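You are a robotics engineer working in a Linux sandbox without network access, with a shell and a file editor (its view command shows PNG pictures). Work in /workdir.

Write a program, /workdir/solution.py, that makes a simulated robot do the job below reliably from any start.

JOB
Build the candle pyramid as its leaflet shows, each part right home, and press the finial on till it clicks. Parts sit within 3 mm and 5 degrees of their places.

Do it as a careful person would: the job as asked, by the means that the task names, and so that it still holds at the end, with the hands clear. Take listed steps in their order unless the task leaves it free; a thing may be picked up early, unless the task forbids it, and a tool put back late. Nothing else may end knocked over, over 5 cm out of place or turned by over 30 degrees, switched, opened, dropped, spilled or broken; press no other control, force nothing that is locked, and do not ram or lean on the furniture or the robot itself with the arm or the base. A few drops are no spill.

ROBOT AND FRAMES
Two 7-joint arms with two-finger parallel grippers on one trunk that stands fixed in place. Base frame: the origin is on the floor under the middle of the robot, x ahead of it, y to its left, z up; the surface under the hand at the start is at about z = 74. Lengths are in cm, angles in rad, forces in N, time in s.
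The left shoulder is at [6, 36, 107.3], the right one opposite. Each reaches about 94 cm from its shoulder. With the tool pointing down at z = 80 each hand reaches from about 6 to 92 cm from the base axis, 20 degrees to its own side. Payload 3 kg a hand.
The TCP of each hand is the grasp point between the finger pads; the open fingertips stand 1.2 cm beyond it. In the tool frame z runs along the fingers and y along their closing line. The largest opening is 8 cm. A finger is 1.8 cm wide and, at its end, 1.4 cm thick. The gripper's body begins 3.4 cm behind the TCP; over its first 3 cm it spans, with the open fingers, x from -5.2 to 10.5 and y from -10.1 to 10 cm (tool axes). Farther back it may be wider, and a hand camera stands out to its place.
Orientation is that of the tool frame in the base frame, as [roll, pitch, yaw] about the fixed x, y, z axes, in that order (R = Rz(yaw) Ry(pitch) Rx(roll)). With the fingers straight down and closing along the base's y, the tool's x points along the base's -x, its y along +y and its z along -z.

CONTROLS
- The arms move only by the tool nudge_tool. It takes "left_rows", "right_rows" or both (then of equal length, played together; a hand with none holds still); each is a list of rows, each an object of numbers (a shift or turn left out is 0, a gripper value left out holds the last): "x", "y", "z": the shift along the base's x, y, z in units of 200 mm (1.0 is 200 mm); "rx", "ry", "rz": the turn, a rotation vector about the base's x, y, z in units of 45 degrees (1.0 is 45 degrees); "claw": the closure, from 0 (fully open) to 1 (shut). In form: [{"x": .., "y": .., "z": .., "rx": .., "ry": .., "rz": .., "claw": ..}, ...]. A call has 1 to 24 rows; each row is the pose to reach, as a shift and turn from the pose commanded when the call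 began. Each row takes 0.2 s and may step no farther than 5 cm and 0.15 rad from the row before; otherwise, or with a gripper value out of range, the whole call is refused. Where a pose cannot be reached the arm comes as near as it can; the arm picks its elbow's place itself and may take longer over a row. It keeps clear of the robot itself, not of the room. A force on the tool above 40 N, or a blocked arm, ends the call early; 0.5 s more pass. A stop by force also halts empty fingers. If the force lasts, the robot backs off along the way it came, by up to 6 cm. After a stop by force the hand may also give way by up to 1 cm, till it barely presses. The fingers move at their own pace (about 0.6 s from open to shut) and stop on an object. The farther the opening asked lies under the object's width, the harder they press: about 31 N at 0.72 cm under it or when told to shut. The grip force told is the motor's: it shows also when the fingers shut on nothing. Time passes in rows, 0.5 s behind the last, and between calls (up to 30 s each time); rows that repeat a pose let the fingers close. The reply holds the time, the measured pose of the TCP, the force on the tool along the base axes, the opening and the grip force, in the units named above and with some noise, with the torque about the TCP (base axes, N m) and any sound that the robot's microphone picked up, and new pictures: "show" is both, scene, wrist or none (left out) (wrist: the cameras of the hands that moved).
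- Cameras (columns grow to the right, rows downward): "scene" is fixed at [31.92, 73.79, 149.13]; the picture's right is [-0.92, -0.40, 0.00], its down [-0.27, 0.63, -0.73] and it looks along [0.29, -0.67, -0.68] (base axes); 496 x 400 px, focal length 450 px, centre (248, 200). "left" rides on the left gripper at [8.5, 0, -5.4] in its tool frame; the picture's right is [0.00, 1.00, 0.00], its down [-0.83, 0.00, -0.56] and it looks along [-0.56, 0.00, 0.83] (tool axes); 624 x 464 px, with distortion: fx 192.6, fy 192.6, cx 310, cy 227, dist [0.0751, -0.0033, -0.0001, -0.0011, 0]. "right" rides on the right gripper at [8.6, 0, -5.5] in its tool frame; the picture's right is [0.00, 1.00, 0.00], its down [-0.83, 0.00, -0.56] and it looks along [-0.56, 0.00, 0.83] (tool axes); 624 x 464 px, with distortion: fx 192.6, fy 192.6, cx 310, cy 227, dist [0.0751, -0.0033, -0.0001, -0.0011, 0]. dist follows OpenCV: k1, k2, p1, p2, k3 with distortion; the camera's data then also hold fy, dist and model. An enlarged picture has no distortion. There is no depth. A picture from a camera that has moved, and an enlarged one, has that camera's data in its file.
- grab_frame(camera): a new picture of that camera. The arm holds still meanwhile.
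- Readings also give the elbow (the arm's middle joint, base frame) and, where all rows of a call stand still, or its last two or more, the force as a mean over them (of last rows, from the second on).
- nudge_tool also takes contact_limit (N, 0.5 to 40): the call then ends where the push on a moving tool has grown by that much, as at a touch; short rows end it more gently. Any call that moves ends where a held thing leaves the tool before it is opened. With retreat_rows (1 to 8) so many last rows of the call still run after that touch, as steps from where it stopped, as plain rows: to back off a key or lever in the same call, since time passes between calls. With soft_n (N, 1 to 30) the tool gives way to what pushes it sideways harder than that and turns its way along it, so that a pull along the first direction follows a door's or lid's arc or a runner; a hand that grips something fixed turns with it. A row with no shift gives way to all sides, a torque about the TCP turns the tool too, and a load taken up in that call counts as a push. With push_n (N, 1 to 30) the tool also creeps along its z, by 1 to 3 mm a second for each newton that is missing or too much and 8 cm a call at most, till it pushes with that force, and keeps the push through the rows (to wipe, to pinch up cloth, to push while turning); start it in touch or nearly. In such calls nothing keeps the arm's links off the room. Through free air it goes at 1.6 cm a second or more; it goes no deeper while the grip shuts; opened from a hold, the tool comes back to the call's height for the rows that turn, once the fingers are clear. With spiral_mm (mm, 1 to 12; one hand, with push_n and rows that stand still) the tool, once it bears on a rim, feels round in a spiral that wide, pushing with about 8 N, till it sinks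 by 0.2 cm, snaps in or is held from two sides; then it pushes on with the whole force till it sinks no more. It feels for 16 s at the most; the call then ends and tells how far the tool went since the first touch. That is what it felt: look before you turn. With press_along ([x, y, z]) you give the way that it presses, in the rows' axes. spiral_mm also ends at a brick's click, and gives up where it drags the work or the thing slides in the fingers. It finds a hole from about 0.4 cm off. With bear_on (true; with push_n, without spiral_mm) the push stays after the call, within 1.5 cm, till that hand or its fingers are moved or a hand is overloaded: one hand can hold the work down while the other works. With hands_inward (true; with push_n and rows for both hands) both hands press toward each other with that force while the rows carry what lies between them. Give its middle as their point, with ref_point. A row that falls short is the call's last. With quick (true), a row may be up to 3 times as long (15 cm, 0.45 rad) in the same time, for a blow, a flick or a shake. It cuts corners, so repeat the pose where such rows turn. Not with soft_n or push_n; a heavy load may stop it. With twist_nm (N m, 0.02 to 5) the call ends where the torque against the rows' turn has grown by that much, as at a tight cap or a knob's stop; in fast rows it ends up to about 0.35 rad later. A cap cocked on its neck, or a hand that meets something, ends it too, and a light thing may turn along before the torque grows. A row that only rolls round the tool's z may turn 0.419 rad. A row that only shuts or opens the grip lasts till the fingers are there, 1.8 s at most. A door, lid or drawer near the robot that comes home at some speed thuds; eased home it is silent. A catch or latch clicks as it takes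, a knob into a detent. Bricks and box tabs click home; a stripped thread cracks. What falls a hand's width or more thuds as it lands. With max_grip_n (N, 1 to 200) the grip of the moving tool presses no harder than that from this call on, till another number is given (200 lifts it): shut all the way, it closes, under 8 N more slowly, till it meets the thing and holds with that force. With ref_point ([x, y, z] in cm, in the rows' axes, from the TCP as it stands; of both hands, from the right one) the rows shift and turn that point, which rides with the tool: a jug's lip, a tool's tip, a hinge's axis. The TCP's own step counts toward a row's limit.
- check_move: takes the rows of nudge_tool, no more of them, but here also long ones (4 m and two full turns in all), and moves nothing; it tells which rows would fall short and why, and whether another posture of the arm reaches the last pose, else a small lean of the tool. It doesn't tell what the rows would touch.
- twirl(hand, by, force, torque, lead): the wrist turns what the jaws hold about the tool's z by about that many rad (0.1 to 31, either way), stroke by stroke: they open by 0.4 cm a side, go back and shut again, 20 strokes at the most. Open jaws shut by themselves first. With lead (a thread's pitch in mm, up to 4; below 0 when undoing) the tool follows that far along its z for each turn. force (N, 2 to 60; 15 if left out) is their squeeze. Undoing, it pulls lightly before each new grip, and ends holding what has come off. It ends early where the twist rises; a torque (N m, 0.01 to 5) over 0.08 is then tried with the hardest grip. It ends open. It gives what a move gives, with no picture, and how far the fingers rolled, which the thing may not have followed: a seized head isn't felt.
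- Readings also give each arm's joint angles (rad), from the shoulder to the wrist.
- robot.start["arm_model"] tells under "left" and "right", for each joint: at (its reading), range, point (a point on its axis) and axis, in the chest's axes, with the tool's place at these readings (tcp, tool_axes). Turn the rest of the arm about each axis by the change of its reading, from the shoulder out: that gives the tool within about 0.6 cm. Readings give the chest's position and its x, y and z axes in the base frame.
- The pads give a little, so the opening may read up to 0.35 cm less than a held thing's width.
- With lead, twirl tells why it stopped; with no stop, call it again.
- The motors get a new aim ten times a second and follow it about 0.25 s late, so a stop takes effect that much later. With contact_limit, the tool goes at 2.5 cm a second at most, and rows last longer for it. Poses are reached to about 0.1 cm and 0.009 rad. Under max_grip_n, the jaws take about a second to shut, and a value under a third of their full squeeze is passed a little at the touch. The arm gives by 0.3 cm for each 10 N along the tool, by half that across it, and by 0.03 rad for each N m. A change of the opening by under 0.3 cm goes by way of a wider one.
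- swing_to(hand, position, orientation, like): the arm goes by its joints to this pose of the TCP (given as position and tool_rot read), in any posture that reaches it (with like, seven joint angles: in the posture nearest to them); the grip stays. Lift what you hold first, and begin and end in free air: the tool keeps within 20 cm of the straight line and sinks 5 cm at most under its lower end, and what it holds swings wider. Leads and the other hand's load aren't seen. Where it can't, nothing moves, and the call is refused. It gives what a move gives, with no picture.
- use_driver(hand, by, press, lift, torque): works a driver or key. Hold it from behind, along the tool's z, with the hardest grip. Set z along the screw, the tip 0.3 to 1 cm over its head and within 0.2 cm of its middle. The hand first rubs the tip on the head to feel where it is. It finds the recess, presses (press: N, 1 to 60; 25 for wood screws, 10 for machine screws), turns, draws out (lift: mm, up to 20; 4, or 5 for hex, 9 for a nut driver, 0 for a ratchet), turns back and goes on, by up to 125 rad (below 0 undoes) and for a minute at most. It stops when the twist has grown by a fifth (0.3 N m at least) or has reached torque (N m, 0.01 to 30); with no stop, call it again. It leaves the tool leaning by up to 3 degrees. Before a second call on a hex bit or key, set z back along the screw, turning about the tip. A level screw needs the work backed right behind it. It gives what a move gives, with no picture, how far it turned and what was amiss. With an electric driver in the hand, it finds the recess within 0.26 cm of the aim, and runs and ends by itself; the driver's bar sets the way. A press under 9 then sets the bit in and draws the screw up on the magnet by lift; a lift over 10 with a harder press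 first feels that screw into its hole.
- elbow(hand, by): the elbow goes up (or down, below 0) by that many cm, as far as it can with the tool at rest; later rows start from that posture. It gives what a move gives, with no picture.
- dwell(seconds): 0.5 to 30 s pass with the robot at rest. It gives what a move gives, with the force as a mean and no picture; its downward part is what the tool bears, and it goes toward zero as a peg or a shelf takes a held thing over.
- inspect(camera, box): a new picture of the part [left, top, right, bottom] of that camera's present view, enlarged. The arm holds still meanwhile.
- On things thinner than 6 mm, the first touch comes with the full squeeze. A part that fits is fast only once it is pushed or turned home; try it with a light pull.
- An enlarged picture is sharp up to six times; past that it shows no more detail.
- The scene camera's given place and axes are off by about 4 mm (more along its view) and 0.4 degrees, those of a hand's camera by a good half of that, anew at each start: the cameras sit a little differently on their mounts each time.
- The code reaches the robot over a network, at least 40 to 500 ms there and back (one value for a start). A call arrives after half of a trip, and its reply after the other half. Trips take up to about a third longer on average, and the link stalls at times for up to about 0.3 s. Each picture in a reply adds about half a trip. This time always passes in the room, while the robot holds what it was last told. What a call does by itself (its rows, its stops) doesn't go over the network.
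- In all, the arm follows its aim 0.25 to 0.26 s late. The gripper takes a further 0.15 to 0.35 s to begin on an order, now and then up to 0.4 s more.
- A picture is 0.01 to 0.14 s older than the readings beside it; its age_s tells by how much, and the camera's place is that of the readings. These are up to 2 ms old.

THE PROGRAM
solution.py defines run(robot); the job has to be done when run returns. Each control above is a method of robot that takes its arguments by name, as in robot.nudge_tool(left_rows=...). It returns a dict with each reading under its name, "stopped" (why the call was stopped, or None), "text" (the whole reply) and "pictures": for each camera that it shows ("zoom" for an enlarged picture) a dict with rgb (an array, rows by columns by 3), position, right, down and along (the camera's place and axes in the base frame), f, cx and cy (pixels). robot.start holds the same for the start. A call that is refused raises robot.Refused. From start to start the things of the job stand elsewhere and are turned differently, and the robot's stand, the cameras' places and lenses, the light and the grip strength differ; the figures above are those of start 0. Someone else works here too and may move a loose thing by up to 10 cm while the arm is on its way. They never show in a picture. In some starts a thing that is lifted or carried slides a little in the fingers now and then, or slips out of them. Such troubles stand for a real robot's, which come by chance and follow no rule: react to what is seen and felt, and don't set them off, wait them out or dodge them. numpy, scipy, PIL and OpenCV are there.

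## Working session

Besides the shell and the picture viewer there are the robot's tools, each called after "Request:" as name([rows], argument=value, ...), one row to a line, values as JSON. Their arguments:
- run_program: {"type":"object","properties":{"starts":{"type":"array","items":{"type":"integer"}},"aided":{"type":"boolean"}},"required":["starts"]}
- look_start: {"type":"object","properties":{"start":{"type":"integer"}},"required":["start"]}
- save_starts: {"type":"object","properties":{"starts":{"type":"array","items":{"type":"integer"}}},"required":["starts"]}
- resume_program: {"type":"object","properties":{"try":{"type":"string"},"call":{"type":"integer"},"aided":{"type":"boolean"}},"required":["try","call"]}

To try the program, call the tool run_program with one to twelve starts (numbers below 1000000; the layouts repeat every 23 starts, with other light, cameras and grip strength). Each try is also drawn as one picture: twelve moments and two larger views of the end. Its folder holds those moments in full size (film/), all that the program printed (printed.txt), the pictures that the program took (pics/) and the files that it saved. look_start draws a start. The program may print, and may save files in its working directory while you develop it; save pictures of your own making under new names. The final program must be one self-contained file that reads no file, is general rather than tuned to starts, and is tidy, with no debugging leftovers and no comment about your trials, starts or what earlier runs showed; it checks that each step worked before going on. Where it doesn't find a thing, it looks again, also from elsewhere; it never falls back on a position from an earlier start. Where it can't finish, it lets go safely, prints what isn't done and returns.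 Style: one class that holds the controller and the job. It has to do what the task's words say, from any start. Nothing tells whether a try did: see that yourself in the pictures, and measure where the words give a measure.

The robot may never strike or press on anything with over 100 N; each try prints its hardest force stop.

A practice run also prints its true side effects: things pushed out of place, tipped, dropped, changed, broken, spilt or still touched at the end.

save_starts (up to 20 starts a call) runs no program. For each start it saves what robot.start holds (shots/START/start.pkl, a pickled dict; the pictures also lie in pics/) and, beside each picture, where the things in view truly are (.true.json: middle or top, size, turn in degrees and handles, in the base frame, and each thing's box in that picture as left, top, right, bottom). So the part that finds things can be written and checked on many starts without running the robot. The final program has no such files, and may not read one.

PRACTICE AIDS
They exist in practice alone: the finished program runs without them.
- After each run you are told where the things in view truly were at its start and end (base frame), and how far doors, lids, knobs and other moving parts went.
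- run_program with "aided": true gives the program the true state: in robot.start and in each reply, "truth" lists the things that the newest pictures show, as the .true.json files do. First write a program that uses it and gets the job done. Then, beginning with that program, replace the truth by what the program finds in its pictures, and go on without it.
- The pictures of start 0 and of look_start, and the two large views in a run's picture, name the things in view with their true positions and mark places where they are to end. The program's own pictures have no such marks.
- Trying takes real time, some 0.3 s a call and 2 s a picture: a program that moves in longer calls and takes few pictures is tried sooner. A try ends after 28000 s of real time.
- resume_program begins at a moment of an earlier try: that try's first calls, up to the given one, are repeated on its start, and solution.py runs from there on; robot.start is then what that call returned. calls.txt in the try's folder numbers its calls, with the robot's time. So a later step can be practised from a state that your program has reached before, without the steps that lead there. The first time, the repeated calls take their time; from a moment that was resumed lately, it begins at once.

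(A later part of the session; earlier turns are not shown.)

```bash
cd /workdir && cat src/60_plans.py && cat dev/s223.py
```

```text
# ---------------------------------------------------------------- the leaflet's steps, grips and routes
LEANS = np.radians([0, *np.outer([6, 12, 18, 24, 30, 38, 46, 55, 65, 77, 90], [1, -1]).flat])
PAD_SPOTS = [((0, 0, .35), 0), ((0, 0, .75), .4), ((.4, 0, .8), 3), ((-.4, 0, .8), 3)]    # with the cost of each
ROUND = [(spin(k * np.pi / 12), 0) for k in range(24)]
ENDS = [(np.eye(4), 0), (spin(np.pi), 0)]
FLIPPED = [(pose((0, 0, 13.69), (0, np.pi, 0)) @ turn, .01) for turn, _ in ROUND]
# The jaws roll a vane's square stem flat if it is off by little; beyond that they may wedge it or roll it over.
ROLLED = [(stem_roll(angle), 20 * angle ** 2 if abs(angle) < .4 else 7)
          for angle in np.radians([0, *np.outer([4, 9, 15, 21, 30, 40], [1, -1]).flat])]
SLIDES = np.array([np.eye(4)] + [pose((x, 0, z), (0, swing, 0)) for x, z, swing in itertools.product(
    np.linspace(-1.2, 1.2, 9), np.linspace(-.9, .9, 7), np.linspace(-.42, .42, 13))])
ALIKE = 0.05                    # the highest cost of an aspect for a part in a rack or a seat
PATIENCE = 6                    # how many poses an arm may try without bringing a part home before it shuns them
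SKEWS = (.45, -.45, .85, -.85)  # by how much (rad) the closing jaws may swing a lying part round
ON_TIP = pose(turn=(0, 1.25, 0))    # stood on its tip like this and let go, a vane falls face up
ON_END = pose(turn=(0, 1, 0))       # stood on its end like this and let go, a pillar falls flat
ON_RIM = pose(turn=(0, .3, 0))      # stood on its foot's rim like this and let go, a figure rocks upright
FAR, SPANS = 80, (6, 3.5)       # from where (cm from the shoulders) a part lies far out, and how far it is raked
RACK_GRIP = Record(tool=pointing((0, 10, 2.6)), width=2.4, cost=0)
VANE_TRAY.opening, VANE_TRAY.aspects = 4.0, np.array([
    pose((x, 10, 0), (0, 0, yaw)) @ pose((0, -10, 0)) for x in np.linspace(-13, 13, 11) for yaw in (0, np.pi)])


def make_step(kind, number, carrier, seats, depth, holds, opening, aspects=ROUND, lean=0.0, rolls=(0,)):
    """Adds to a kind of part: its step's number in the leaflet; its seats on its carrier and how deep it sinks in
    there; its holds as (x, z, width), the best first; the jaws' opening for it; the motions that leave it alike
    to the jaws, each with a cost; the best lean of the tool, and its rolls about the part's x axis."""
    vars(kind).update(number=number, carrier=carrier, seats=seats, depth=depth, holds=holds, opening=opening, lean=lean,
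                      rolls=rolls, grips=None, aspects=np.array([aspect for aspect, _ in aspects]),
                      aspect_costs=np.array([cost for _, cost in aspects]))
    return kind


STEPS = [
    make_step(TURNTABLE, 2, BASE, [pose((0, 0, BASE_TOP + .19))], 2.8,
              [(0, 13.55, 1.2), (0, 11, 1.2), (0, 8, 1.2)], 3.2),
    make_step(TREE, 3, TURNTABLE, PEGS[:1], 1.12, [(0, 1.58, 2.98)], 4.2, lean=.52),
    make_step(TOADSTOOL, 3, TURNTABLE, PEGS[1:2], 1.12, [(0, 3.25, 2.89), (0, 1.1, 2.2)], 4.2, lean=.52),
    make_step(ACORN, 3, TURNTABLE, PEGS[2:], 1.12, [(0, 2.45, 2.76)], 4.1, lean=.52),
    make_step(CANDLE, 4, BASE, [pose(cup) @ pose((0, 0, .2)) for cup in CUPS], 1.4,
              [(0, 4.4, 1.39), (0, 5.2, 1.39), (0, 3.6, 1.39)], 3),
    make_step(PILLAR, 5, BASE, [pose((x, 0, BASE_TOP - 1.34)) for x in (-7.8, 7.8)], 1.34,
              [(0, 11.5, 1.77), (0, 7.5, 1.79)], 3.4, ROUND + FLIPPED),
    make_step(BAR, 6, BASE, [pose((0, 0, BASE_TOP + 11.01))], 3.3, [(4, .69, 2.4), (5, .69, 2.4), (4, 1.38, 2.4)], 3.8,
              ENDS),
    make_step(HUB, 7, TURNTABLE, [pose((0, 0, SHAFT_TOP))], 2.9, [(0, .9, 5.79)], 7.4),
    make_step(VANE, 8, HUB, SOCKETS, 1.29, [(2.1, .575, 1.16)], 2.3, ROLLED, rolls=np.arange(4) * np.pi / 2),
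    make_step(FINIAL, 9, HUB, [pose((0, 0, HUB_TOP))], 1.1, [(0, 2.1, 2.2), (0, 1.7, 2.2)], 3.5)]


def cost_of(choice):
    return choice.cost


def is_round(kind):
    """Whether the part may sit on its seat turned any way about its axis."""
    return len(kind.aspects) >= len(ROUND)


def grips_of(kind):
    """The tool's poses in the part's frame at which only the pads touch it, the best first."""
    if kind.grips is None:
        points, kind.grips = skin(kind.shape, 0.3), []
        for (rank, (x, z, width)), roll, yaw, lean, (spot, cost) in itertools.product(
                enumerate(kind.holds), kind.rolls, (0,) if is_round(kind) else (0, np.pi), LEANS, PAD_SPOTS):
            tool = pose((x, 0, z), (roll, 0, 0)) @ pointing((0, 0, 0), yaw, lean) @ inverse(pose(spot))
            local = moved(inverse(tool), points)
            if (all(shape_distance(FINGER, moved(inverse(p), local)).min() > -0.1 for p in finger_places(width))
                    and all(shape_distance(shape, local).min() > 0.25 for shape in (PALM, FITTINGS))):
                cost += 0.8 * rank + 1.5 * abs(lean - kind.lean) + 1.6 * bool(roll)
                kind.grips.append(Record(tool=tool, width=width, cost=cost))
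        kind.grips.sort(key=cost_of)
    return kind.grips


def make_room(heights):
    """The heights that fingers and palm keep above at three grades of ease, and those for travel and the arm."""
    def widened(radius, margin):
        return cv2.dilate(heights, disc(radius)) + margin

    wide = arm = heights
    for inner in np.arange(0, LINK, 0.5):
        wide = cv2.dilate(wide, disc(0.5))
        arm = np.maximum(arm, wide + np.float32(np.sqrt(LINK ** 2 - inner ** 2)))
    return Record(fingers=[widened(.25, -.25), widened(.5, -.05), widened(1, .15)], travel=widened(3, 2.5),
                  body=[widened(.75, .3), widened(1.25, .6), widened(2.25, 1)], arm=[arm, cv2.dilate(arm, disc(2)) + 1])


def headroom(heights, points):
    return (points[..., 2] - height_at(heights, points)).min(-1)


def ease_of(maps, tools, points):
    """How many of the maps the points keep above, for each tool pose."""
    grades = np.zeros(len(tools), int)
    for first in range(0, len(tools), 200):
        spread = spread_over(tools[first:first + 200].astype(np.float32), points)
        cells = cells_of(spread)
        grades[first:first + 200] = sum((spread[..., 2] > heights[cells]).all(1) for heights in maps)
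    return grades


def reach_costs(arms, room, tools, opening):
    """For each arm, the cost of coming down on each of the tool poses from above."""
    shape, tools = tools.shape[:-2], tools.reshape(-1, 4, 4)
    costs = np.full((len(arms), len(tools)), np.inf)
    index = np.flatnonzero((tools[:, 2, 2] < 0.1) & (np.abs(tools[:, 2, 1]) < 0.55))
    ease = ease_of(room.fingers, tools[index], np.float32(finger_skin(opening)))
    index, ease = index[ease > 0], ease[ease > 0]
    ease = np.minimum(ease, ease_of(room.body, tools[index], BODY_SKIN))
    index, ease = index[ease > 0], ease[ease > 0]
    for k, arm in enumerate(arms if len(index) else ()):
        joints, strain = solve_arm(arm, tools[index])
        high = np.isfinite(strain) & (joints[:, 3] < 1.2)
        strain[high] = np.maximum(strain[high], solve_arm(arm, pose(7 * UP) @ tools[index[high]])[1])
        balls = arm_balls(arm, joints)
        free = sum(headroom(heights, balls) > 0 for heights in room.arm)
        costs[k, index] = strain + np.array([0, 4, 1.2, 0])[ease] + np.array([np.inf, 3, 0])[free]
        for failed in arm.failures + arm.trail[:-PATIENCE]:
            costs[k] += 3 * np.exp(-length(tools[:, :3, 3] - failed[:3, 3]) / 3 - turn_between(tools, failed) / 0.6)
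    return costs.reshape(len(arms), *shape)


def opening_for(kind, skew):
    return kind.opening + 3 * abs(skew)


def handling(arms, room, kind, places, grips, most=np.inf, skew=0.0):
    """By arm, pose of the part and grip: the least cost of having the hand there, turned by the skew about the
    vertical, and the aspect that gives it, out of those that cost the most or less."""
    index = np.flatnonzero(kind.aspect_costs <= most)
    tools = np.array(places)[:, None, None] @ kind.aspects[index, None] @ np.array([grip.tool for grip in grips])
    tools[..., :3, :3] = spin(skew)[:3, :3] @ tools[..., :3, :3]
    costs = reach_costs(arms, room, tools, opening_for(kind, skew)) + kind.aspect_costs[index, None]
    return costs.min(2), index[costs.argmin(2)]


def free_skews(kind, place, heights):
    """The skews through which a lying part can swing about its hold without meeting anything."""
    pivot, points = moved(place, np.array([kind.holds[0][0], 0, kind.holds[0][1]])), moved(place, skin(kind.shape, 0.5))
    return [skew for skew in SKEWS
            if all(headroom(heights, pivot + moved(spin(share * skew), points - pivot)) > -0.4 for share in (0.5, 1))]


def lies_on(thing, tray):
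    return shape_distance(tray.kind.shape, moved(inverse(tray.place) @ thing.place, thing.kind.shape.hull)).min() < 0.2


def is_wedged(arm):
    """Whether the jaws hold a vane's stem by its edges."""
    return arm.load.kind is VANE and arm.opening > VANE.holds[0][2] + 0.12


def places_in_jaws(arm):
    """The poses into which the held part may have slid and swung between the pads, the expected one first; the
    jaws may also have rolled a vane either way."""
    places = [arm.load.place]
    if arm.load.kind is VANE:
        _, y, z = arm.tool[:3, 1] @ places[0][:3, :3]
        nearest = wrapped(np.arctan2(z, y) + np.pi / 4 * is_wedged(arm), np.pi / 2)
        places = [places[0] @ stem_roll(nearest + k * np.pi / 2) for k in (0, -1, 1)]
    return (arm.tool @ SLIDES[:, None] @ inverse(arm.tool) @ places).reshape(-1, 4, 4)


def open_space(heights, table, centre):
    """For each cell that is neither near the centre nor behind it, how far the low and level ground reaches round."""
    level = cv2.morphologyEx(heights, cv2.MORPH_GRADIENT, np.ones((3, 3))) < 0.1
    level &= table & (heights < heights.min() + TRAY_TOP + 0.3)
    space = MAP_CELL * cv2.distanceTransform(np.uint8(level), cv2.DIST_L2, 5)
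    return space * (length(np.minimum(MAP_SPOTS - centre[:2], (0, np.inf))) >= 18)


def resting_places(thing, heights, table, centre):
    """Poses in which the part can be laid down on open spots."""
    kind, space = thing.kind, open_space(heights, table, centre)
    spots, places = MAP_SPOTS[::5, ::5].reshape(-1, 2), []
    rests = kind.rests[kind is PILLAR or kind is VANE:]
    if kind is VANE and thing.place[2, 2] < -0.5:
        rests.append(ON_TIP)
    if kind is PILLAR and abs(thing.place[2, 2]) > 0.3:
        rests.append(ON_END)
    if kind.number == TREE.number and thing.place[2, 2] < 0.9:
        rests.append(ON_RIM)
    for rest in rests:
        for k in range(1 if is_round(kind) and abs(rest[2, 2]) > 0.99 else 8):
            attitude = spin(k * np.pi / 4) @ rest @ pose(-kind.shape.middle)
            points = moved(attitude, np.vstack([kind.shape.hull[::4], skin(kind.shape, 1.5)]))
            gaps = height_at(space, spots[:, None] + points[:, :2]).min(1) - 3 * (rest is ON_TIP) - 2 * (rest is ON_END)
            scores = np.where(gaps > 1, np.minimum(gaps, 5), -np.inf)
            for i in {np.argmax(scores - 0.12 * length(spots - (60, y))) for y in (30, 0, -30) if gaps.max() > 1}:
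                height = height_at(heights, spots[i]) - moved(attitude, kind.shape.hull)[:, 2].min()
                places.append(shifted(attitude, (*spots[i], height)))
    return places


def remoteness(arm, thing):
    """How far the part lies from below the arm's shoulder."""
    return length((moved(thing.place, thing.kind.shape.middle) - arm.points[1])[:2])


def strokes(arm, thing, heights, swerve, span):
    """The ways in which the foot of a slanting pillar can push the part that far over level ground, towards the
    arm but for the swerve: each with the pillar's first pose, its shift, that of the part, and a cost."""
    middle, points = moved(thing.place, thing.kind.shape.middle), moved(thing.place, skin(thing.kind.shape, 0.5))
    own, level = cv2.dilate(height_map([(thing.kind.shape, thing.place)], 0), disc(0.8)), height_at(heights, middle)
    outward = np.arctan2(*(middle - arm.points[1])[1::-1])
    way, backs, shares = -polar(1, outward + swerve), np.arange(1, 9, 0.5), np.linspace(0, 1, 12)[:, None, None]
    if height_at(heights, points + (span + 1) * shares * way).max() > level + 0.8:
        return
    for yaw, slant in itertools.product((-0.25, 0, 0.25), (0.75, 0.95)):
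        place = pose((*middle[:2], level + 0.45), (outward + yaw) * UP) @ pose(turn=(0, -slant, 0))
        rod = moved(place, skin(PILLAR.shape, 0.5))
        back = backs[headroom(own, rod - backs[:, None, None] * way) < 0].max(initial=1) + 0.5
        if headroom(heights, rod + ((back + span) * shares - back) * way).min() > -0.4:
            yield Record(place=shifted(place, -back * way), sweep=(back + span - 1) * way, push=span * way,
                         cost=8 * (1 - np.cos(swerve)) + back - span)


def end_pose(kind, place):
    """The pose in which a part ends when it is let go at the place: a figure on its foot's rim rocks upright, and
    a slanting pillar falls flat."""
    if kind.number == TREE.number and place[2, 2] > 0.9:
        end = levelled(place)
    elif kind is PILLAR and abs(place[2, 2]) > 0.3:
        end = levelled(place, unit(place[:3, 2] * (1, 1, 0)))
    else:
        return place
    return raised(end, moved(place, kind.shape.hull)[:, 2].min() - moved(end, kind.shape.hull)[:, 2].min())


def all_balls(arm, tools, joints):
    """Centres of the balls that cover the hand and the arm, for each tool pose."""
    return np.concatenate([spread_over(tools, HAND_BALLS), arm_balls(arm, joints)], 1)


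def ball_gaps(balls, others):
    """For each set of balls, its gap to the other balls."""
    return length(balls[:, :, None] - others.reshape(-1, 3)).min((1, 2)) - 2 * BALL


def routes(arm, target, points, room, low):
    """Ways from the tool's pose to above the target, straight and bowed, that keep its points over the things."""
    start, share = arm.tool, np.linspace(0, 1, 30)
    ends = solve_arm(arm, np.array([start, target]))[0]
    ends[0, 6] = arm.joints[6] + wrapped(ends[0, 6] - arm.joints[6])
    tools = arm_chain(arm, ends[0] + share[:, None] * (ends[1] - ends[0]))[0]
    errors = turn_of(np.array([start @ inverse(tools[0]), target @ inverse(tools[-1])]))
    tools[:, :3, :3] = Rotation.from_rotvec(np.c_[1 - share, share] @ errors).as_matrix() @ tools[:, :3, :3]
    way = target[:3, 3] - start[:3, 3]
    for bow in (0, .2, -.2, .4, -.4, .6, -.6):
        path = tools.copy()
        path[:, :3, 3] = start[:3, 3] + np.outer(share, way) + np.outer(np.sin(np.pi * share), bow * np.cross(UP, way))
        if low:
            path[:-1, 2, 3] = min(start[2, 3], target[2, 3])
        needed = path[:, 2, 3] - np.minimum(headroom(room.travel, spread_over(path, points)) - 2 * (not low), 0)
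        needed[1:-1] = np.max([needed[:-2], needed[1:-1], needed[2:]], 0)
        path[:, 2, 3] = np.minimum(np.maximum.accumulate(needed), np.maximum.accumulate(needed[::-1])[::-1])
        yield within_reach(arm, path)


def paced(path, pace):
    """Poses along a path, each at most the pace (cm) and an eighth of a radian from the one before."""
    spans = np.maximum(length(np.diff(path[:, :3, 3], axis=0)) / pace, turn_between(path[1:], path[:-1]) / 0.125)
    times = np.r_[0, np.cumsum(spans + 1e-6)]
    steps = np.linspace(0, times[-1], int(times[-1]) + 2)[1:]
    poses = np.tile(np.eye(4), (len(steps), 1, 1))
    poses[:, :3, :3] = Slerp(times, Rotation.from_matrix(path[:, :3, :3]))(steps).as_matrix()
    poses[:, :3, 3] = np.transpose([np.interp(steps, times, path[:, k, 3]) for k in range(3)])
    return poses


def viewpoints(point, distances, elevations):
    """Tool poses from which the hand's camera sees the point clear of the fingers."""
    tools = []
    for distance, elevation, azimuth, (dip, swerve) in itertools.product(
            distances, np.radians(elevations), np.arange(16) * np.pi / 8, [(.2, 0), (.5, 0), (.25, .5), (.25, -.5)]):
        tool = pointing(point + distance * polar(np.cos(elevation), azimuth, np.sin(elevation)),
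                        azimuth + np.pi + swerve, CAMERA_PITCH + dip - elevation)
        tools.append(tool @ pose(-CAMERA))
    return np.array(tools)


def nearest_alike(kind, place, expected):
    """Of the poses in which the thing looks as it does at the place, the one nearest to the expected one."""
    turn = heading(inverse(place) @ expected)
    return place @ spin(turn - wrapped(turn, kind.period)) if kind.period else place


def seated_pose(kind, seat, place):
    """The pose on the seat for a part that is now at the place; a round one keeps its spin."""
    if not is_round(kind):
        return seat
    return shifted(levelled(place, seat[:3, 2]), seat[:3, 3] - place[:3, 3])
exec(open('/workdir/dev/t_plan.py').read())
import json
def state223(vanes=5):
    recs=records('032_200'); i=next(i for i,d in enumerate(recs) if sum(s is not None for _,_,s in d['things'])>=12+vanes and not any(a['load'] for a in d['arms']))
    b=state('032_200',i,0); v=b.loose(VANE)
    for x in v[1:]: b.forget(x)
    return b,v[0]
if len(sys.argv)>1:
    b,v=state223(); d='/workdir/runs/041_start223'
    ins=[int(l.split()[0]) for l in open(d+'/calls.txt') if 'inspect' in l]
    pics=sorted(glob.glob(d+'/pics/*_zoom.json'),key=lambda p:int(os.path.basename(p).split('_')[0])); views=[]
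    for c in 721,760,796,859:
        p=pics[int(np.argmin(np.abs(np.array(ins)-c)))]; j=json.load(open(p)); arm=b.arms[0]
        w=Record(arm=arm,reading=arm.reading,given=camera_pose(j),place=camera_pose(j),f=j['f'],centre=np.array([j['cx'],j['cy']]),codes=None,ridges=None,surface=None,image=cv2.GaussianBlur(cv2.imread(p[:-4]+'png')[...,::-1].copy(),(0,0),.8),hands=[]); mark_known([w],[]); views.append(w)
    arm.tone=table_tone(views); near=length(MAP_SPOTS-(83,10))<8
    for s in guesses(VANE,views,height_map([],b.ground),near,8)[:3]:
        f=b.free_fit(VANE,s,views,[]); print(show(f.place),f.score); v.place=f.place
        print('   now',b.take_cost(v),'no vanes',b.take_cost(v,b.all_of(VANE)),'no hub',b.take_cost(v,b.all_of(VANE,HUB)),'no bar',b.take_cost(v,b.all_of(VANE,HUB,BAR,PILLAR)),'bare',b.take_cost(v,b.all_of(*STEPS)))
```

```bash
cd /workdir && cat src/84_moves.py && cat dev/t_plan.py
```

```text
    # ------------------------------------------------------------ choosing the next move
    def free_seats(self, kind):
        return [seat for seat in range(len(kind.seats)) if all(thing.seat != seat for thing in self.all_of(kind))]

    def seat_places(self, kind):
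        """The poses of the free seats, once their carrier stands in its place."""
        carriers = [thing for thing in self.all_of(kind.carrier) if thing.kind is BASE or thing.seat is not None]
        return [carrier.place @ kind.seats[seat] for carrier in carriers for seat in self.free_seats(kind)]

    def slot_places(self, kind):
        return [tray.place @ slot for tray in self.all_of(kind.tray) for slot in kind.slots]

    def stands_fast(self, thing):
        """Whether the part sits in a seat or a rack, where the jaws must not turn it."""
        return thing.seat is not None or any(length((slot - thing.place)[:3, 3]) < 0.6
                                             for slot in self.slot_places(thing.kind))

    def takings(self, thing, heights):
        """The part's grips in batches, each with the cost, aspect and skew of taking it by arm and grip."""
        kind, holder, fast = thing.kind, self.holder(thing), self.stands_fast(thing)
        if holder:
            costs = np.where([[arm is holder] for arm in self.arms], 0, np.inf)
            yield Record(grips=[holder.grip], costs=costs, aspects=np.zeros((2, 1), int), skews=np.zeros((2, 1)))
            return
        own = height_map([(kind.shape, thing.place)], 0)
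        if np.sum((own > 0) & (heights > own + 1)) > 40:
            return
        room = make_room(heights)
        ways = [Record(cost=0, room=room, most=ALIKE if fast else np.inf, skew=0.0)]
        if (kind is VANE or self.stuck) and not fast:
            around = make_room(np.maximum(heights, own))
            ways += [Record(cost=AWKWARD * np.sqrt(abs(skew)), room=around, most=np.inf, skew=skew)
                     for skew in free_skews(kind, thing.place, heights)]
        for first in range(0, len(grips_of(kind)), 8):
            grips = grips_of(kind)[first:first + 8]
            costs = np.full((2, len(grips)), np.inf)
            aspects, skews = np.zeros(costs.shape, int), np.zeros(costs.shape)
            for way in ways:
                if costs.min() > way.cost + 2:
                    cost, aspect = handling(self.arms, way.room, kind, [thing.place], grips, way.most, way.skew)
                    cost, aspect = cost[:, 0] + way.cost, aspect[:, 0]
                    better = cost < costs
                    costs[better], aspects[better], skews[better] = cost[better], aspect[better], way.skew
            yield Record(grips=grips, costs=costs + [grip.cost for grip in grips], aspects=aspects, skews=skews)

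    def take_cost(self, thing, without=(), added=0):
        """The cost of taking the part, were some things gone and the heights of others added."""
        cost = np.inf
        for batch in self.takings(thing, np.maximum(self.heights(thing, *without), added)):
            cost = min(cost, batch.costs.min())
            if cost < max(HANDY, batch.grips[-1].cost):
                break
        return cost

    def best_move(self, thing, heights, places, onward=0.0, seats=None):
        """The cheapest arm and grip to take the part to one of the places, each with the cost that is still to
        come there; a held part keeps its grip."""
        kind, room, best = thing.kind, make_room(heights), Record(cost=np.inf)
        for batch in self.takings(thing, heights) if len(places) else ():
            if batch.costs.min() < best.cost:
                puts, put = handling(self.arms, room, kind, places, batch.grips, 0 if seats else np.inf)
                costs = batch.costs[:, None] + puts + np.reshape(onward, (-1, 1))
                a, p, g = np.unravel_index(costs.argmin(), costs.shape)
                if costs[a, p, g] < best.cost:
                    best = Record(cost=costs[a, p, g], thing=thing, arm=self.arms[a], grip=batch.grips[g],
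                                  aspect=kind.aspects[batch.aspects[a, g]], skew=batch.skews[a, g],
                                  rest=places[p], goal=places[p] @ kind.aspects[put[a, p, g]], seat=seats and seats[p])
            if batch.grips[-1].cost + 1.5 > best.cost:
                break
        return best

    def move_home(self, thing):
        kind, arm = thing.kind, self.holder(thing)
        places = [] if arm and is_wedged(arm) else self.seat_places(kind)
        move = self.best_move(thing, self.heights(thing), places, seats=self.free_seats(kind))
        return Record(**vars(move), aside=False)

    def move_aside(self, thing, due=False):
        """A move to an open spot; for a part that is due, to where another grip can take it home."""
        kind, heights = thing.kind, self.heights(thing)
        room, places = make_room(heights), resting_places(thing, heights, self.table, self.centre())
        if not places:
            return Record(cost=np.inf)
        grips = [grip for grip in grips_of(kind) if grip.cost < 3.5]
        places, ends = np.array(places), np.array([end_pose(kind, place) for place in places])
        rocking = turn_between(ends, places)
        puts = handling(self.arms, room, kind, places, grips)[0]
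        regrips = handling(self.arms, room, kind, ends, grips)[0] if rocking.max() > 0.1 else puts
        regrips = regrips + [grip.cost for grip in grips]
        onward = np.array([[3 * abs(grip.tool[2, 0]) for grip in grips]])
        if due:
            onward = handling(self.arms, room, kind, self.seat_places(kind), grips, 0)[0].min(1)
        on_tip = (places[:, 2, 0] < -0.7) & (kind is VANE)
        for _ in range(3):
            values = REGRIP + AWKWARD * rocking + (regrips + onward[:, None]).min((0, 2))
            values[on_tip] = values[~on_tip].min() + 2 * AWKWARD
            onward = np.minimum(onward, (puts + values[:, None]).min(1))
        return Record(**vars(self.best_move(thing, heights, places, values)), aside=not due)

    def move_on(self, things):
        """The cheapest move that brings one of the parts home or, if that is hard, to where it is gripped anew."""
        best = Record(cost=np.inf)
        for plan, thing in itertools.product((self.move_home, lambda t: self.move_aside(t, due=True)), things):
            if best.cost > EASY and self.take_cost(thing) < best.cost:
                best = min(best, plan(thing), key=cost_of)
        return best

    def shoving(self, thing, grip, places, onward):
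        """The cheapest arm and aspect to lead a thing through the places with that grip."""
        tools = places[::5, None] @ thing.kind.aspects @ grip.tool
        costs = onward + reach_costs(self.arms, self.room(thing), tools, thing.kind.opening).max(1)
        a, k = np.unravel_index(costs.argmin(), costs.shape)
        return Record(cost=costs[a, k], thing=thing, arm=self.arms[a], grip=grip, aspect=thing.kind.aspects[k],
                      skew=0.0, places=places)

    def turning(self, figures):
        """The turn of the turntable by its shaft that best helps one of the figures home."""
        thing, best = self.all_of(TURNTABLE)[0], Record(cost=np.inf)
        for angle in np.radians([45, -45, 90, -90, 135, -135]):
            places = np.array([thing.place @ spin(share * angle) for share in np.linspace(0, 1, 26)])
            self.relocate(thing, places[-1])
            onward = self.move_on(figures).cost + TURNING + 0.2 * abs(angle)
            self.relocate(thing, places[0])
            best = min(best, self.shoving(thing, grips_of(TURNTABLE)[0], places, onward), key=cost_of)
        return best

    def drawing(self, things):
        """The move that draws the vanes' tray nearer by its rack, if one of the parts is on it; it is made once."""
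        for tray in self.all_of(VANE_TRAY):
            if not self.drawn and any(lies_on(thing, tray) for thing in things):
                way = -DRAW * np.sign(tray.place[0, 0]) * tray.place[:3, 0]
                places = np.array([shifted(tray.place, share * way) for share in np.linspace(0, 1, 16)])
                return self.shoving(tray, RACK_GRIP, places, AWKWARD)
        return Record(cost=np.inf)

    def out_of_reach(self, thing):
        """Whether the part lies so far out that no hand could grip it, even with nothing loose around it."""
        if self.holder(thing) or self.stands_fast(thing) or min(remoteness(arm, thing) for arm in self.arms) < FAR:
            return False
        heights = height_map(self.bodies(*self.loose(*STEPS)), self.ground)
        return all(batch.costs.min() == np.inf for batch in self.takings(thing, heights))

    def rake_move(self, pillar, thing):
        """The arm, grip and stroke with which the pillar best pushes the part to where it can be gripped."""
        room, heights, best = self.room(pillar), self.heights(pillar, thing), Record(cost=np.inf)
        batch = next(self.takings(pillar, self.heights(pillar)), None)
        able = np.flatnonzero(batch.costs.min(1) < np.inf) if batch else ()
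        for a, swerve, span in itertools.product(able, np.linspace(-1.2, 1.2, 7), SPANS):
            arm, moves = self.arms[a], [Record(cost=np.inf)]
            for stroke in strokes(arm, thing, heights, swerve, span):
                places = np.array([stroke.place, shifted(stroke.place, stroke.sweep)])[:, None] @ PILLAR.aspects[:24:6]
                tools = places[:, :, None] @ [grip.tool for grip in batch.grips]
                costs = reach_costs([arm], room, tools, PILLAR.opening)[0].max(0) + batch.costs[a] + stroke.cost
                k, g = np.unravel_index(costs.argmin(), costs.shape)
                moves.append(Record(cost=costs[k, g], thing=pillar, arm=arm, grip=batch.grips[g], seat=None,
                                    aspect=PILLAR.aspects[batch.aspects[a, g]], skew=batch.skews[a, g], aside=False,
                                    goal=places[0, k], stroke=stroke, far=thing))
            move = min(moves, key=cost_of)
            if move.cost < best.cost:
                pushed = Record(**vars(thing) | {'place': shifted(thing.place, move.stroke.push)})
                move.cost += min(self.take_cost(pushed, self.loose(*STEPS)), 2 * EASY)
            best = min(best, move, key=cost_of)
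        return best

    def raking(self, held):
        """The move that rakes a part nearer with a loose pillar, if it lies too far out to be gripped."""
        pillars = [pillar for pillar in held or self.loose(PILLAR) if pillar.kind is PILLAR]
        for thing in self.loose(*STEPS) if pillars and self.rakes < MOST_RAKES else ():
            if self.out_of_reach(thing):
                return min((self.rake_move(pillar, thing) for pillar in pillars), key=cost_of)
        return Record(cost=np.inf)

    def clearing(self, thing):
        """A move that takes away one of the parts that shut this one in."""
        if self.take_cost(thing) < np.inf:
            return Record(cost=np.inf)
        middle, number = moved(thing.place, thing.kind.shape.middle), thing.kind.number
        near = [t for t in self.all_of(*STEPS) if t is not thing
                and (t.seat is None or t.kind.number == number and t.kind is not VANE)]
        near = sorted(near, key=lambda t: length((moved(t.place, t.kind.shape.hull) - middle)[:, :2]).min())[:8]
        for count in 1, 2, 3:
            for blockers in itertools.combinations(near[:9 - count], count):
                if self.take_cost(thing, blockers) < np.inf:
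                    return min(map(self.move_aside, blockers), key=cost_of)
        return Record(cost=np.inf)

    def distance(self, thing):
        return length((moved(thing.place, thing.kind.mark) - self.centre())[:2])

    def rescuing(self, part):
        """A move that takes another part out of the way, if this one and its like would shut it in from their
        seats, however their carrier spins."""
        kind, carrier, loose = part.kind, self.carrier(part.kind), self.loose(*STEPS)
        seated = height_map([(kind.shape, carrier.place @ spin(k * np.pi / 9) @ seat) for seat in kind.seats
                             for k in range(18 // len(kind.seats) if carrier.kind.key else 1)], self.ground)
        for thing in loose:
            if thing is not part and not thing.aside and self.distance(thing) < 42:
                later = self.take_cost(thing, loose, seated)
                if later > (EASY if thing.kind.number == kind.number else HANDY) and (
                        later > self.take_cost(thing, loose) + 2):
                    move = min(self.move_aside(thing), self.clearing(thing), key=cost_of)
                    if move.cost < np.inf:
                        return move
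        return None

    def next_move(self, kinds):
        """The next move towards seating a part of those kinds; the parts nearest to the pyramid go first."""
        held = [arm.load for arm in self.arms if arm.load]
        things = held or sorted(self.loose(*kinds), key=self.distance)
        if not things:
            raise RuntimeError(f'no {kinds[0].name} is in sight')
        raking = self.raking(held)
        if raking.cost < np.inf:
            return raking
        if held and (held[0].aside or held[0].kind.number != kinds[0].number):
            return self.move_aside(held[0])
        best = self.move_on(things)
        if held:
            return best
        if best.cost > HANDY and kinds[0].number == TREE.number and self.turns < MOST_TURNS:
            turning = self.turning(things)
            if turning.cost < best.cost:
                return turning
        if best.cost == np.inf:
            return min(self.drawing(things), *map(self.clearing, things), key=cost_of)
        rescue = self.rescuing(best.thing) if best.seat is not None else None
        return rescue or best
"""t_plan.py RUN record# : builder in the state of that record, for planning"""
exec(open('/workdir/dev/rp.py').read().split("if __name__")[0])
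def state(r,n,lay=-1):
    d=records(r)[n]; d=dict(d,views=[]); b,_=restore(r,d)
    l=sorted(glob.glob(rundir(r)+'/lay*.pkl'))[lay]; x=pickle.load(open(l,'rb')); b.clutter=x['clutter']; b.table=x['table']; return b
def say(m): return 'inf' if m.cost==np.inf else '%s %s cost %.1f grip %s goal %s'%(m.thing.kind.name,m.arm.name,m.cost,show(m.grip.tool),show(m.goal) if hasattr(m,'goal') else '')
```

```bash
cd /workdir && cat src/80_builder.py && cat runs/041_start223/printed.txt | cut -c1-200 | head -40; ls runs | tail -15
```

```text
# ---------------------------------------------------------------- the controller and the job
# How far a fit may shift (cm) and turn (rad) a thing.
FLAT, LOOSE = (1, 1, .05, .003, .003, .1), (.5, .5, .2, .1, .1, .2)
SEATED, HELD = (.2, .2, .05, .015, .015, .06), (.3, .1, .3, .03, .15, .03)
FOUND, SURE = 0.3, 0.55     # the score of a fit that counts, and of one that needs no second search
HIDDEN = 0.5                # the share of one full view below which a thing counts as hidden
EASY, HANDY = 11, 6         # the cost of a move, and of taking a part, that needs no alternative
REGRIP, AWKWARD = 6, 7      # the cost of laying a part down on the way, and of a grip that does not suit its lie
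TURNING = 2.5               # the cost of turning the turntable
DRAW = 3.8                  # how far (cm) the vanes' tray may be drawn nearer
MOST_MOVES, MOST_SETBACKS, MOST_TURNS, MOST_RAKES = 120, 14, 2, 8
# The tries at setting a part in: how far (cm) beside its seat as measured, and how wide (mm) it feels round.
PROBES = [((0, 0), 0)] * 3 + [(beside, 0) for beside in circle(0.14, 4)] + [((0, 0), 3), ((0, 0), 5)]
TOUCH = 5                   # the force (N) that ends a careful move
SAG = 0.05                  # how far (rad) a vane hangs down by the play of its peg
SQUEEZE = 0.55              # by how much (cm) the opening asked of the jaws lies under a held part's width


class Builder:
    """Moves the arms, keeps track of the things on the table and builds the pyramid."""

    def __init__(self, robot):
        self.robot = robot
        self.arms = [make_arm(name, robot.start) for name in ('left', 'right')]
        self.things, self.surveys, self.moves, self.turns, self.rakes = [], 0, 0, 0, 0
        self.calibrated = self.drawn = self.clicked = self.stuck = False
        self.ground, self.table = TABLE_HEIGHT, np.ones(MAP_SHAPE, bool)
        self.clutter = np.full(MAP_SHAPE, TABLE_HEIGHT + 20, np.float32)
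        self.read(robot.start)

    # ------------------------------------------------------------ what is known
    def other(self, arm):
        return self.arms[arm is self.arms[0]]

    def all_of(self, *kinds):
        return [thing for thing in self.things if any(thing.kind is kind for kind in kinds)]

    def loose(self, *kinds):
        return [thing for thing in self.all_of(*kinds) if thing.seat is None]

    def riders(self, carrier):
        return [thing for thing in self.things if thing.kind.carrier is carrier.kind and thing.seat is not None]

    def carrier(self, kind):
        return self.all_of(kind.carrier)[0]

    def holder(self, thing):
        return next((arm for arm in self.arms if arm.load is thing), None)

    def centre(self):
        return self.all_of(BASE)[0].place[:3, 3]

    def bodies(self, *without):
        return [(thing.kind.shape, thing.place) for thing in self.things if not any(thing is w for w in without)]

    def measured(self, thing):
        """The shape by which a thing is measured, and the things in it: the hub hides under its vanes' stems."""
        vanes = [rider for rider in self.riders(thing) if rider.kind is VANE]
        return with_vanes(thing.kind.shape, [SOCKETS[vane.seat] for vane in vanes]), [thing, *vanes]

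    def heights(self, *without):
        """The height map of all that isn't held."""
        return np.maximum(self.clutter, height_map(self.bodies(*without, *[a.load for a in self.arms]), self.ground))

    def room(self, *without):
        return make_room(self.heights(*without))

    # ------------------------------------------------------------ moving
    def read(self, reply):
        for sound in re.findall('snap|click|pop', reply.get('text', '').partition('heard:')[2]):
            self.clicked = sound != 'pop'
        for arm in self.arms:
            arm.reading = tool_pose(arm.name, reply)
            arm.tool = shifted(arm.reading, arm.bias + arm.shift)
            arm.joints, arm.opening = np.array(reply[f'{arm.name}_joint angles']), reply[f'{arm.name}_width']
            arm.slack = reply[f'{arm.name}_gripper_force'] < 3 or arm.opening < 0.3
            if arm.load:
                arm.load.place = arm.tool @ inverse(arm.grip.tool)
        return reply

    def command(self, arm, steps, opening=None, **options):
        """One call with rows of a shift (cm) and a turn (rad) each; notices when a held part comes loose."""
        claw = {} if opening is None else {'claw': 1 - opening / FULL_OPENING}
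        steps = steps / np.repeat([20, np.pi / 4], 3)
        rows = [dict(zip(('x', 'y', 'z', 'rx', 'ry', 'rz'), step), **claw) for step in steps.tolist()]
        reply = self.read(self.robot.nudge_tool(**{f'{arm.name}_rows': rows}, **options))
        for hand in self.arms:
            if hand.load and (hand.slack or 'left the tool' in str(reply['stopped'])):
                self.secure(hand)
        return reply

    def secure(self, arm):
        """Shuts the jaws further on a part that has come loose in them, if it is still there."""
        thing, arm.load = arm.load, None
        self.stay(arm, 2, max(arm.opening - SQUEEZE, 0))
        if arm.slack:
            self.forget(thing)
            raise RuntimeError(f'the {thing.kind.name} slipped out of the fingers')
        arm.load = thing

    def stay(self, arm, rows, opening=None, **options):
        return self.command(arm, np.zeros((rows, 6)), opening, **options)

    def nudge(self, arm, poses, opening=None, **options):
        """Leads the tool through the poses in one call. The arm lands a little off at random, so only half of
        its last small miss is made up for."""
        steps = np.c_[poses[:, :3, 3] - arm.tool[:3, 3] + arm.play, turn_of(poses @ inverse(arm.tool))]
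        reply = self.command(arm, steps, opening, **options)
        miss = arm.tool[:3, 3] - poses[-1, :3, 3]
        arm.play = 0.5 * miss * (length(miss) < 0.2 and not reply['stopped'])
        return reply

    def follow(self, arm, poses, opening=None, **options):
        """Leads the tool through any number of poses, or up to a touch that was asked for; tells whether it could."""
        skip = 1
        while len(poses):
            poses = np.concatenate([paced(np.array([arm.tool, poses[0]]), 4.5), poses[1:]])
            rows = poses[:24]
            if self.nudge(arm, rows, opening, **options)['stopped']:
                if 'contact_limit' in options:
                    return True
                raise RuntimeError(f'the {arm.name} arm was stopped on its way')
            misses = length(rows[:, :3, 3] - arm.tool[:3, 3]) + 10 * turn_between(rows, arm.tool)
            if misses[-1] < 2.5:
                poses = poses[24:]
            elif skip > 4:
                return False
            else:
                poses, skip = poses[min(misses.argmin() + 1 + skip, len(poses) - 1):], 2 * skip
        return True

    def move(self, arm, target, pace, **options):
        if not self.follow(arm, paced(np.array([arm.tool, target]), pace), **options):
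            raise RuntimeError(f'the {arm.name} arm fell short of its aim')

    def feel(self, arm, target, pace=0.5):
        """Moves the tool towards the target till it touches something; tells how far (cm) it stays short."""
        self.move(arm, target, pace, contact_limit=TOUCH)
        return length(arm.tool[:3, 3] - target[:3, 3])

    def balls(self, arm):
        return all_balls(arm, arm.tool[None], arm.joints[None])

    def travel(self, arm, target, opening=None, ask_way=True):
        """Takes the tool over the things to the target, or to as near above it as leaves room all round; where
        it doesn't get there, the other arm makes way. A shoulder that has turned over is first righted up high."""
        if ask_way and not arm.load and planned_posture(arm)[1] > np.pi / 2:
            self.park(arm)
        room, other = self.room(), self.other(arm)
        points = np.vstack([finger_skin(max(arm.opening, opening or 0)), BODY_SKIN])
        if arm.load:
            points = np.vstack([points, moved(inverse(arm.grip.tool), skin(arm.load.kind.shape, 0.8))])
        ways = []
        for path in routes(arm, target, points, room, low=bool(arm.load)):
            joints, strain = solve_arm(arm, path)
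            balls = all_balls(arm, path, joints)
            gaps = ball_gaps(balls, self.balls(other))
            blocked = gaps.min() < min(1.5, gaps[0] - 0.5)
            cost = length(np.diff(path[:, :3, 3], axis=0)).sum() / 15 + np.minimum(strain, 30).mean() + 4 * blocked
            cost += np.sum(headroom(room.arm[1], balls[:, len(HAND_BALLS):]) < 0)
            cost += np.sum(headroom(room.travel, spread_over(path, points)) < -1)
            if arm.load:
                spots = path[:, :3, 3]
                cost += np.mean(spots[:, 2]) / 3 + 8 * np.mean(~height_at(self.table, spots))
                cost += 8 * np.mean(length((spots - self.centre())[:, :2]) < 13)
            ways.append(Record(cost=cost, path=path, blocked=blocked))
        way = min(ways, key=cost_of)
        poses = paced(np.concatenate([[arm.tool], way.path]), 2.6 if arm.load else 3.5)
        arrived = not (way.blocked and ask_way) and self.follow(arm, poses, opening)
        self.straighten(arm, headroom(room.travel, moved(arm.tool, points)))
        if not arrived:
            if not ask_way:
                raise RuntimeError(f'the {arm.name} arm fell short of its aim')
            self.park(other)
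            self.travel(arm, target, opening, False)

    def straighten(self, arm, clearance):
        """Brings the arm back to the posture that its moves are planned for, if it has strayed from it."""
        joints, stray = planned_posture(arm)
        if stray > 0.3:
            if clearance > 4 + 6 * stray and not arm.load:
                with contextlib.suppress(self.robot.Refused):
                    self.read(self.robot.swing_to(
                        hand=arm.name, position=arm.reading[:3, 3].tolist(), like=joints.tolist(),
                        orientation=Rotation.from_matrix(arm.reading[:3, :3]).as_euler('xyz').tolist()))
                    return
            self.read(self.robot.elbow(hand=arm.name, by=30))

    def park(self, arm):
        self.travel(arm, pointing((46, 42 * arm.side, self.ground + 32)), ask_way=False)

    # ------------------------------------------------------------ looking
    def snap(self, arm, point, radius):
        """An enlarged picture of the ball round the point from the arm's camera."""
        lens = arm.lens
        local = moved(inverse(arm.tool @ lens.mount), point)
        depth = max(local[2], 1)
        rays = np.clip(local[:2] / depth + np.outer([-1, 1], lens.size / lens.size[1] * radius / depth), -1.6, 1.6)
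        squares = np.square(rays.mean(0)).sum()
        corners = lens.centre + lens.f * rays * (1 + lens.dist[0] * squares + lens.dist[1] * squares ** 2)
        half = np.maximum(np.ptp(corners, axis=0), lens.size / 6) / 2
        box = np.clip(corners.mean(0), 20, lens.size - 20) + np.outer([-1, 1], half)
        reply = self.robot.inspect(camera=arm.name, box=np.clip(box, 0, lens.size).astype(int).ravel().tolist())
        picture = reply['pictures']['zoom']
        view = Record(arm=arm, reading=arm.reading, given=camera_pose(picture), f=picture['f'],
                      centre=np.array([picture['cx'], picture['cy']]), codes=None, ridges=None, surface=None,
                      image=cv2.GaussianBlur(np.uint8(picture['rgb']), (0, 0), 0.8),
                      hands=[body for a in self.arms for body in hand_bodies(a.tool, a.opening)])
        view.place = shifted(view.given @ arm.correction, arm.shift)
        mark_known([view], [])
        return view

    def snap_both(self, point, radius):
        return [self.snap(arm, point, radius) for arm in self.arms]

    def sound(self, point):
        """A picture from above the point that also holds, from a second one beside it, the heights that it shows."""
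        arm = self.arms[bool(point[1] < 0)]
        self.travel(arm, pointing((*point[:2], self.ground + 26)))
        view = self.snap(arm, point, 16)
        self.move(arm, shifted(arm.tool, (0, -5 * arm.side, 0)), 2.5)
        view.surface = surface_heights(view, self.snap(arm, point, 16), self.ground)
        return view

    def overview(self):
        """Pictures of the whole table from above; each survey takes them from other places."""
        views, swerve = [], (0, -0.9, 0.9)[self.surveys % 3]
        self.surveys += 1
        for arm in self.arms:
            for x, y in (54, 16), (80, 14), (78, 42), (54, 46):
                spot = np.array([x + 3 * swerve, y * arm.side - 4 * swerve, self.ground])
                self.travel(arm, pointing(spot + 33 * UP, swerve * arm.side), None if arm.load else FULL_OPENING)
                views.append(self.snap(arm, spot + 3 * UP, 22))
        return views

    def side_views(self, height, radius):
        """Pictures from four sides of the ball at that height over the base."""
        point = self.centre() + height * UP
        views, eyes = [], [point + UP]
        for arm in self.arms * 2:
            self.take_post(arm, point, eyes, self.balls(self.other(arm)))
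            views.append(self.snap(arm, point, radius))
            eyes.append(views[-1].place[:3, 3])
        return views

    def take_post(self, arm, point, eyes, keep_off, sights=np.zeros((0, 3)), bodies=()):
        """Brings the arm's camera to where it sees the point across the other eyes' lines of sight, with little
        of the sights hidden by the bodies, and stays clear of the balls; tells whether there is such a place."""
        room, points = self.room(), np.vstack([finger_skin(FULL_OPENING), BODY_SKIN])
        tools = np.concatenate([[arm.tool], viewpoints(point, (25, 34, 44), (20, 34, 50))])
        joints, costs = solve_arm(arm, tools)
        balls, cameras = all_balls(arm, tools, joints), tools @ arm.lens.mount
        gaps, lines = ball_gaps(balls, keep_off), point - cameras[:, :3, 3]
        rays = np.einsum('ni,nij->nj', unit(lines), cameras[:, :3, :3])
        costs += 4 * ((unit(lines) @ unit(point - np.array(eyes)).T) ** 4).sum(1) + length(lines) / 15
        costs += 3 * np.square(np.maximum(0, 1 - gaps / 14)) + 0.25 * np.abs(joints - arm.joints).max(1)
        costs[1:] += 0.7
        costs[(gaps < 3) | (rays[:, 2] < 0.72) | (rays[:, 1] > 0.1) | (rays[:, 1] < -0.55)
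              | (headroom(room.travel, spread_over(tools, points)) < 0)
              | (headroom(room.arm[1], balls[:, len(HAND_BALLS):]) < 0)] = np.inf
        best, least = None, np.inf
        for k in np.argsort(costs)[:40]:
            if costs[k] < least:
                cost = costs[k] + 5 * hidden(sights, cameras[k, :3, 3], bodies).sum() / max(len(sights), 1)
                best, least = (k, cost) if cost < least else (best, least)
        if best:
            self.travel(arm, tools[best], FULL_OPENING)
        return best is not None
Setback: the vane slipped out of the fingers
Setback: the vane slipped out of the fingers
Setback: the vane slipped out of the fingers
Setback: the left arm fell short of its aim
Setback: no grip brings the vane home
Setback: no grip brings the vane home
Setback: no grip brings the vane home
Setback: no grip brings the vane home
Setback: no grip brings the vane home
Setback: no grip brings the vane home
Setback: no grip brings the vane home
Setback: no grip brings the vane home
Setback: no grip brings the vane home
Setback: no grip brings the vane home
Not done: vane, finial.
038_start216
039_start217
040_start217
041_start219
041_start220
041_start221
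041_start222
041_start223
041_start224
041_start225
041_start226
041_start227
041_start228
041_start229
041_start230
```

```bash
cd /workdir && for d in runs/0[2-4]*; do [ -f $d/printed.txt ] && echo "$(basename $d) $(grep -a -c Setback $d/printed.txt) $(grep -a -E 'Not done|is built' $d/printed.txt | tail -1 | cut -c1-80)"; done | awk '{print}' | tail -150 | column -c 200 | head -120; cat dev/mock.py | head -120
```

```text
exec(open('/workdir/dev/load.py').read())
KINDS={k.name:k for k in [BASE,VANE_TRAY,CANDLE_TRAY,LEAFLET]+STEPS}
class Cut(BaseException): pass
def cut(ok):
    if not ok: raise Cut
def register(*a): pass
class Fake:
    Refused=ValueError
    def __init__(s,st):
        s.start=pickle.load(open(f'/workdir/shots/{st}/start.pkl','rb')); s.r=dict(s.start); s.arms={h:make_arm(h,s.start) for h in('left','right')}; s.t=0; s.width=1; s.bad=0; s.b=None
    def nudge_tool(s,left_rows=None,right_rows=None,**k):
        h='left' if left_rows else 'right'; rows=left_rows or right_rows; T=tool_pose(h,s.r); last=T; assert len(rows)<=24; Ns=[]
        for r in rows:
            N=shifted(T,20*np.array([r['x'],r['y'],r['z']]),np.pi/4*np.array([r['rx'],r['ry'],r['rz']])); assert length(N[:3,3]-last[:3,3])<=5 and turn_between(N,last)<=.15; last=N; Ns.append(N)
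        q,c=solve_arm(s.arms[h],np.array(Ns)); s.bad+=np.isinf(c).sum()
        s.t+=.2*len(rows)+.8
        if 'claw' in r: s.r[h+'_width']=max(8*(1-r['claw']),s.width); s.r[h+'_gripper_force']=20
        s.r[h+'_position']=N[:3,3]; s.r[h+'_tool_rot']=Rotation.from_matrix(N[:3,:3]).as_euler('xyz'); s.r[h+'_joint angles']=q[-1]; s.r['stopped']=None; s.r['text']=''; return s.r
    def elbow(s,**k): return s.r
class Mock(Builder):
    def clings(s,*a): return False
    def straighten(s,*a): pass
    def survey(s):
        if not s.things:
            d=pickle.load(open(f'/workdir/dev/lay{s.st}.pkl','rb')); s.things=[Record(kind=KINDS[n],place=p,seat=None,aside=False) for n,p in d['things']]; s.clutter=d['clutter']; s.table=d['table']; s.out=[]; s.ground=float(s.clutter.min())
        elif s.surveys==0: raise Cut
    def snap(s,*a): return None
    def refit(s,t,*a):
        if s.holder(t): s.relocate(t,t.place)
        return True
    def find_spin(s,*a): pass
    def fetch(s,m):
        cut(len(s.out)<34)
        s.robot.width=m.grip.width-.05+.4*(m.thing.kind is VANE and turn_between(m.aspect,np.eye(4))>.4); s.out.append('%s%s%s%.0f'%(m.thing.kind.name[:3],m.arm.name[0].upper()+('/' if m.skew else '')+('D' if s.stands_fast(m.thing) and m.thing.kind is VANE and turn_between(m.aspect,np.eye(4))>.1 else ''),'*' if m.aside else '~' if m.seat is None else '',m.cost)); super().fetch(m)
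    def lay_down(s,m):
        super().lay_down(m)
        if m.arm.load: return
        s.out[-1]+="v"; m.thing.place=righted(m.thing.kind,m.rest); cut(len(s.out)<34); s.fall(m.thing)
    def fall(s,t):
        if t.kind is VANE and t.place[2,0]<-.7:
            s.out[-1]+='TIP'; tip=moved(t.place,np.array([10.47,0,.57])); p=spin(heading(t.place))@VANE.rests[1]; p[:3,3]=tip-p[:3,:3]@[10.47,0,.57]; t.place=settled(VANE.shape,p[None],s.floor())[0]
    def lifts_rack(s,*a): return False
    def press(s,arm,goal): s.clicked=arm.load.kind is FINIAL
    def shove(s,m): s.out.append('%s%s%.0f(%.0f)'%(m.thing.kind.name[:4].upper(),m.arm.name[0].upper(),np.degrees(turn_of(m.places[-1]@inverse(m.places[0]))[2]),m.cost)); s.robot.width=m.grip.width-.05; super().shove(m); cut(len(s.out)<34)
    def side_views(s,*a): return []
    def take_post(s,*a):
        ok=super().take_post(*a)
        if not ok: s.out[-1]+='?'
        return ok
    def park(s,a): s.out[-1]+='p'; super().park(a)
if __name__=='__main__':
  for st in map(int,sys.argv[1:]):
    t=time.process_time(); b=Mock(Fake(st)); b.st=st
    try: b.build()
    except Cut: pass
    pickle.dump(dict(things=[(t.kind.name,t.place) for t in b.things],seats=[t.seat for t in b.things],clutter=b.clutter,table=b.table),open(f'/tmp/end{st}.pkl','wb'))
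    print(st,'cpu %.0f sim %.0f bad %d'%(time.process_time()-t,b.robot.t,b.robot.bad),*b.out,flush=True)bash: column: command not found
```

```bash
cd /workdir && for d in runs/0[2-4]*; do [ -f $d/printed.txt ] && echo "$(basename $d) $(grep -a -c Setback $d/printed.txt) $(grep -a -E 'Not done|is built' $d/printed.txt | tail -1 | cut -c1-80)"; done > /tmp/all.txt; wc -l /tmp/all.txt; grep -v 'is built' /tmp/all.txt; echo; grep -c 'is built' /tmp/all.txt; cat runs/0[3-4]*/printed.txt | grep -a Setback | cut -c1-80 | sort | uniq -c | sort -rn | head -30
```

```text
141 /tmp/all.txt
020_start24 15 Not done: fir tree, toadstool, acorn, pillar, hub, vane, finial.
020_start31 14 Not done: turntable, fir tree, toadstool, acorn, candle, hub, vane, finial.
020_start33 14 Not done: turntable, fir tree, toadstool, acorn, candle, pillar, bridge bar, hub
020_start36 14 Not done: fir tree, toadstool, acorn, candle, pillar, hub, vane, finial.
020_start37 14 Not done: fir tree, toadstool, acorn, hub, vane, finial.
020_start38 14 Not done: fir tree, toadstool, acorn, candle, pillar, hub, vane, finial.
020_start39 14 Not done: fir tree, toadstool, acorn, hub, vane, finial.
020_start42 0 
021_start47 5 
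021_start52 3 
021_start54 3 
021_start55 3 
021_start56 5 
021_start64 3 
022_start65 0 
023_start65 0 
024_start71 3 
024_start76 3 
024_start80 3 
024_start81 3 
024_start89 1 
025_start103 5 
025_start98 3 
026_start123 4 
027_start138 3 
028_start138 0 
029_start166 3 
030_start180 0 Not done: fir tree, acorn, candle, pillar, bridge bar, hub, vane, finial.
031_start184 3 
032_start201 3 
035_start216 4 
035_start217 5 
037_start184 0 
037_start216 0 
038_start216 1 
039_start217 0 
040_start217 0 
041_start223 14 Not done: vane, finial.

103
     20 Setback: no grip brings the vane home
      7 Setback: the vane is not where it was expected
      5 Setback: the vane slipped out of the fingers
      3 Setback: the toadstool is not where it was expected
      3 Setback: the right arm fell short of its aim
      3 Setback: the hub is not where it was expected
      2 Setback: something is in the way of the candle
      1 Setback: the vane would not go in
      1 Setback: the toadstool slipped out of the fingers
      1 Setback: the toadstool lies far out, and not where it was expected
      1 Setback: the right arm was stopped on its way
      1 Setback: the pillar slipped out of the fingers
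      1 Setback: the left arm was stopped on its way
      1 Setback: the left arm fell short of its aim
      1 Setback: the finial slipped out of the fingers
      1 Setback: the fingers did not get a good hold of the vane
      1 Setback: the acorn is not where it was expected
      1 Setback: no turntable is in sight
      1 Setback: no grip brings the turntable home
```

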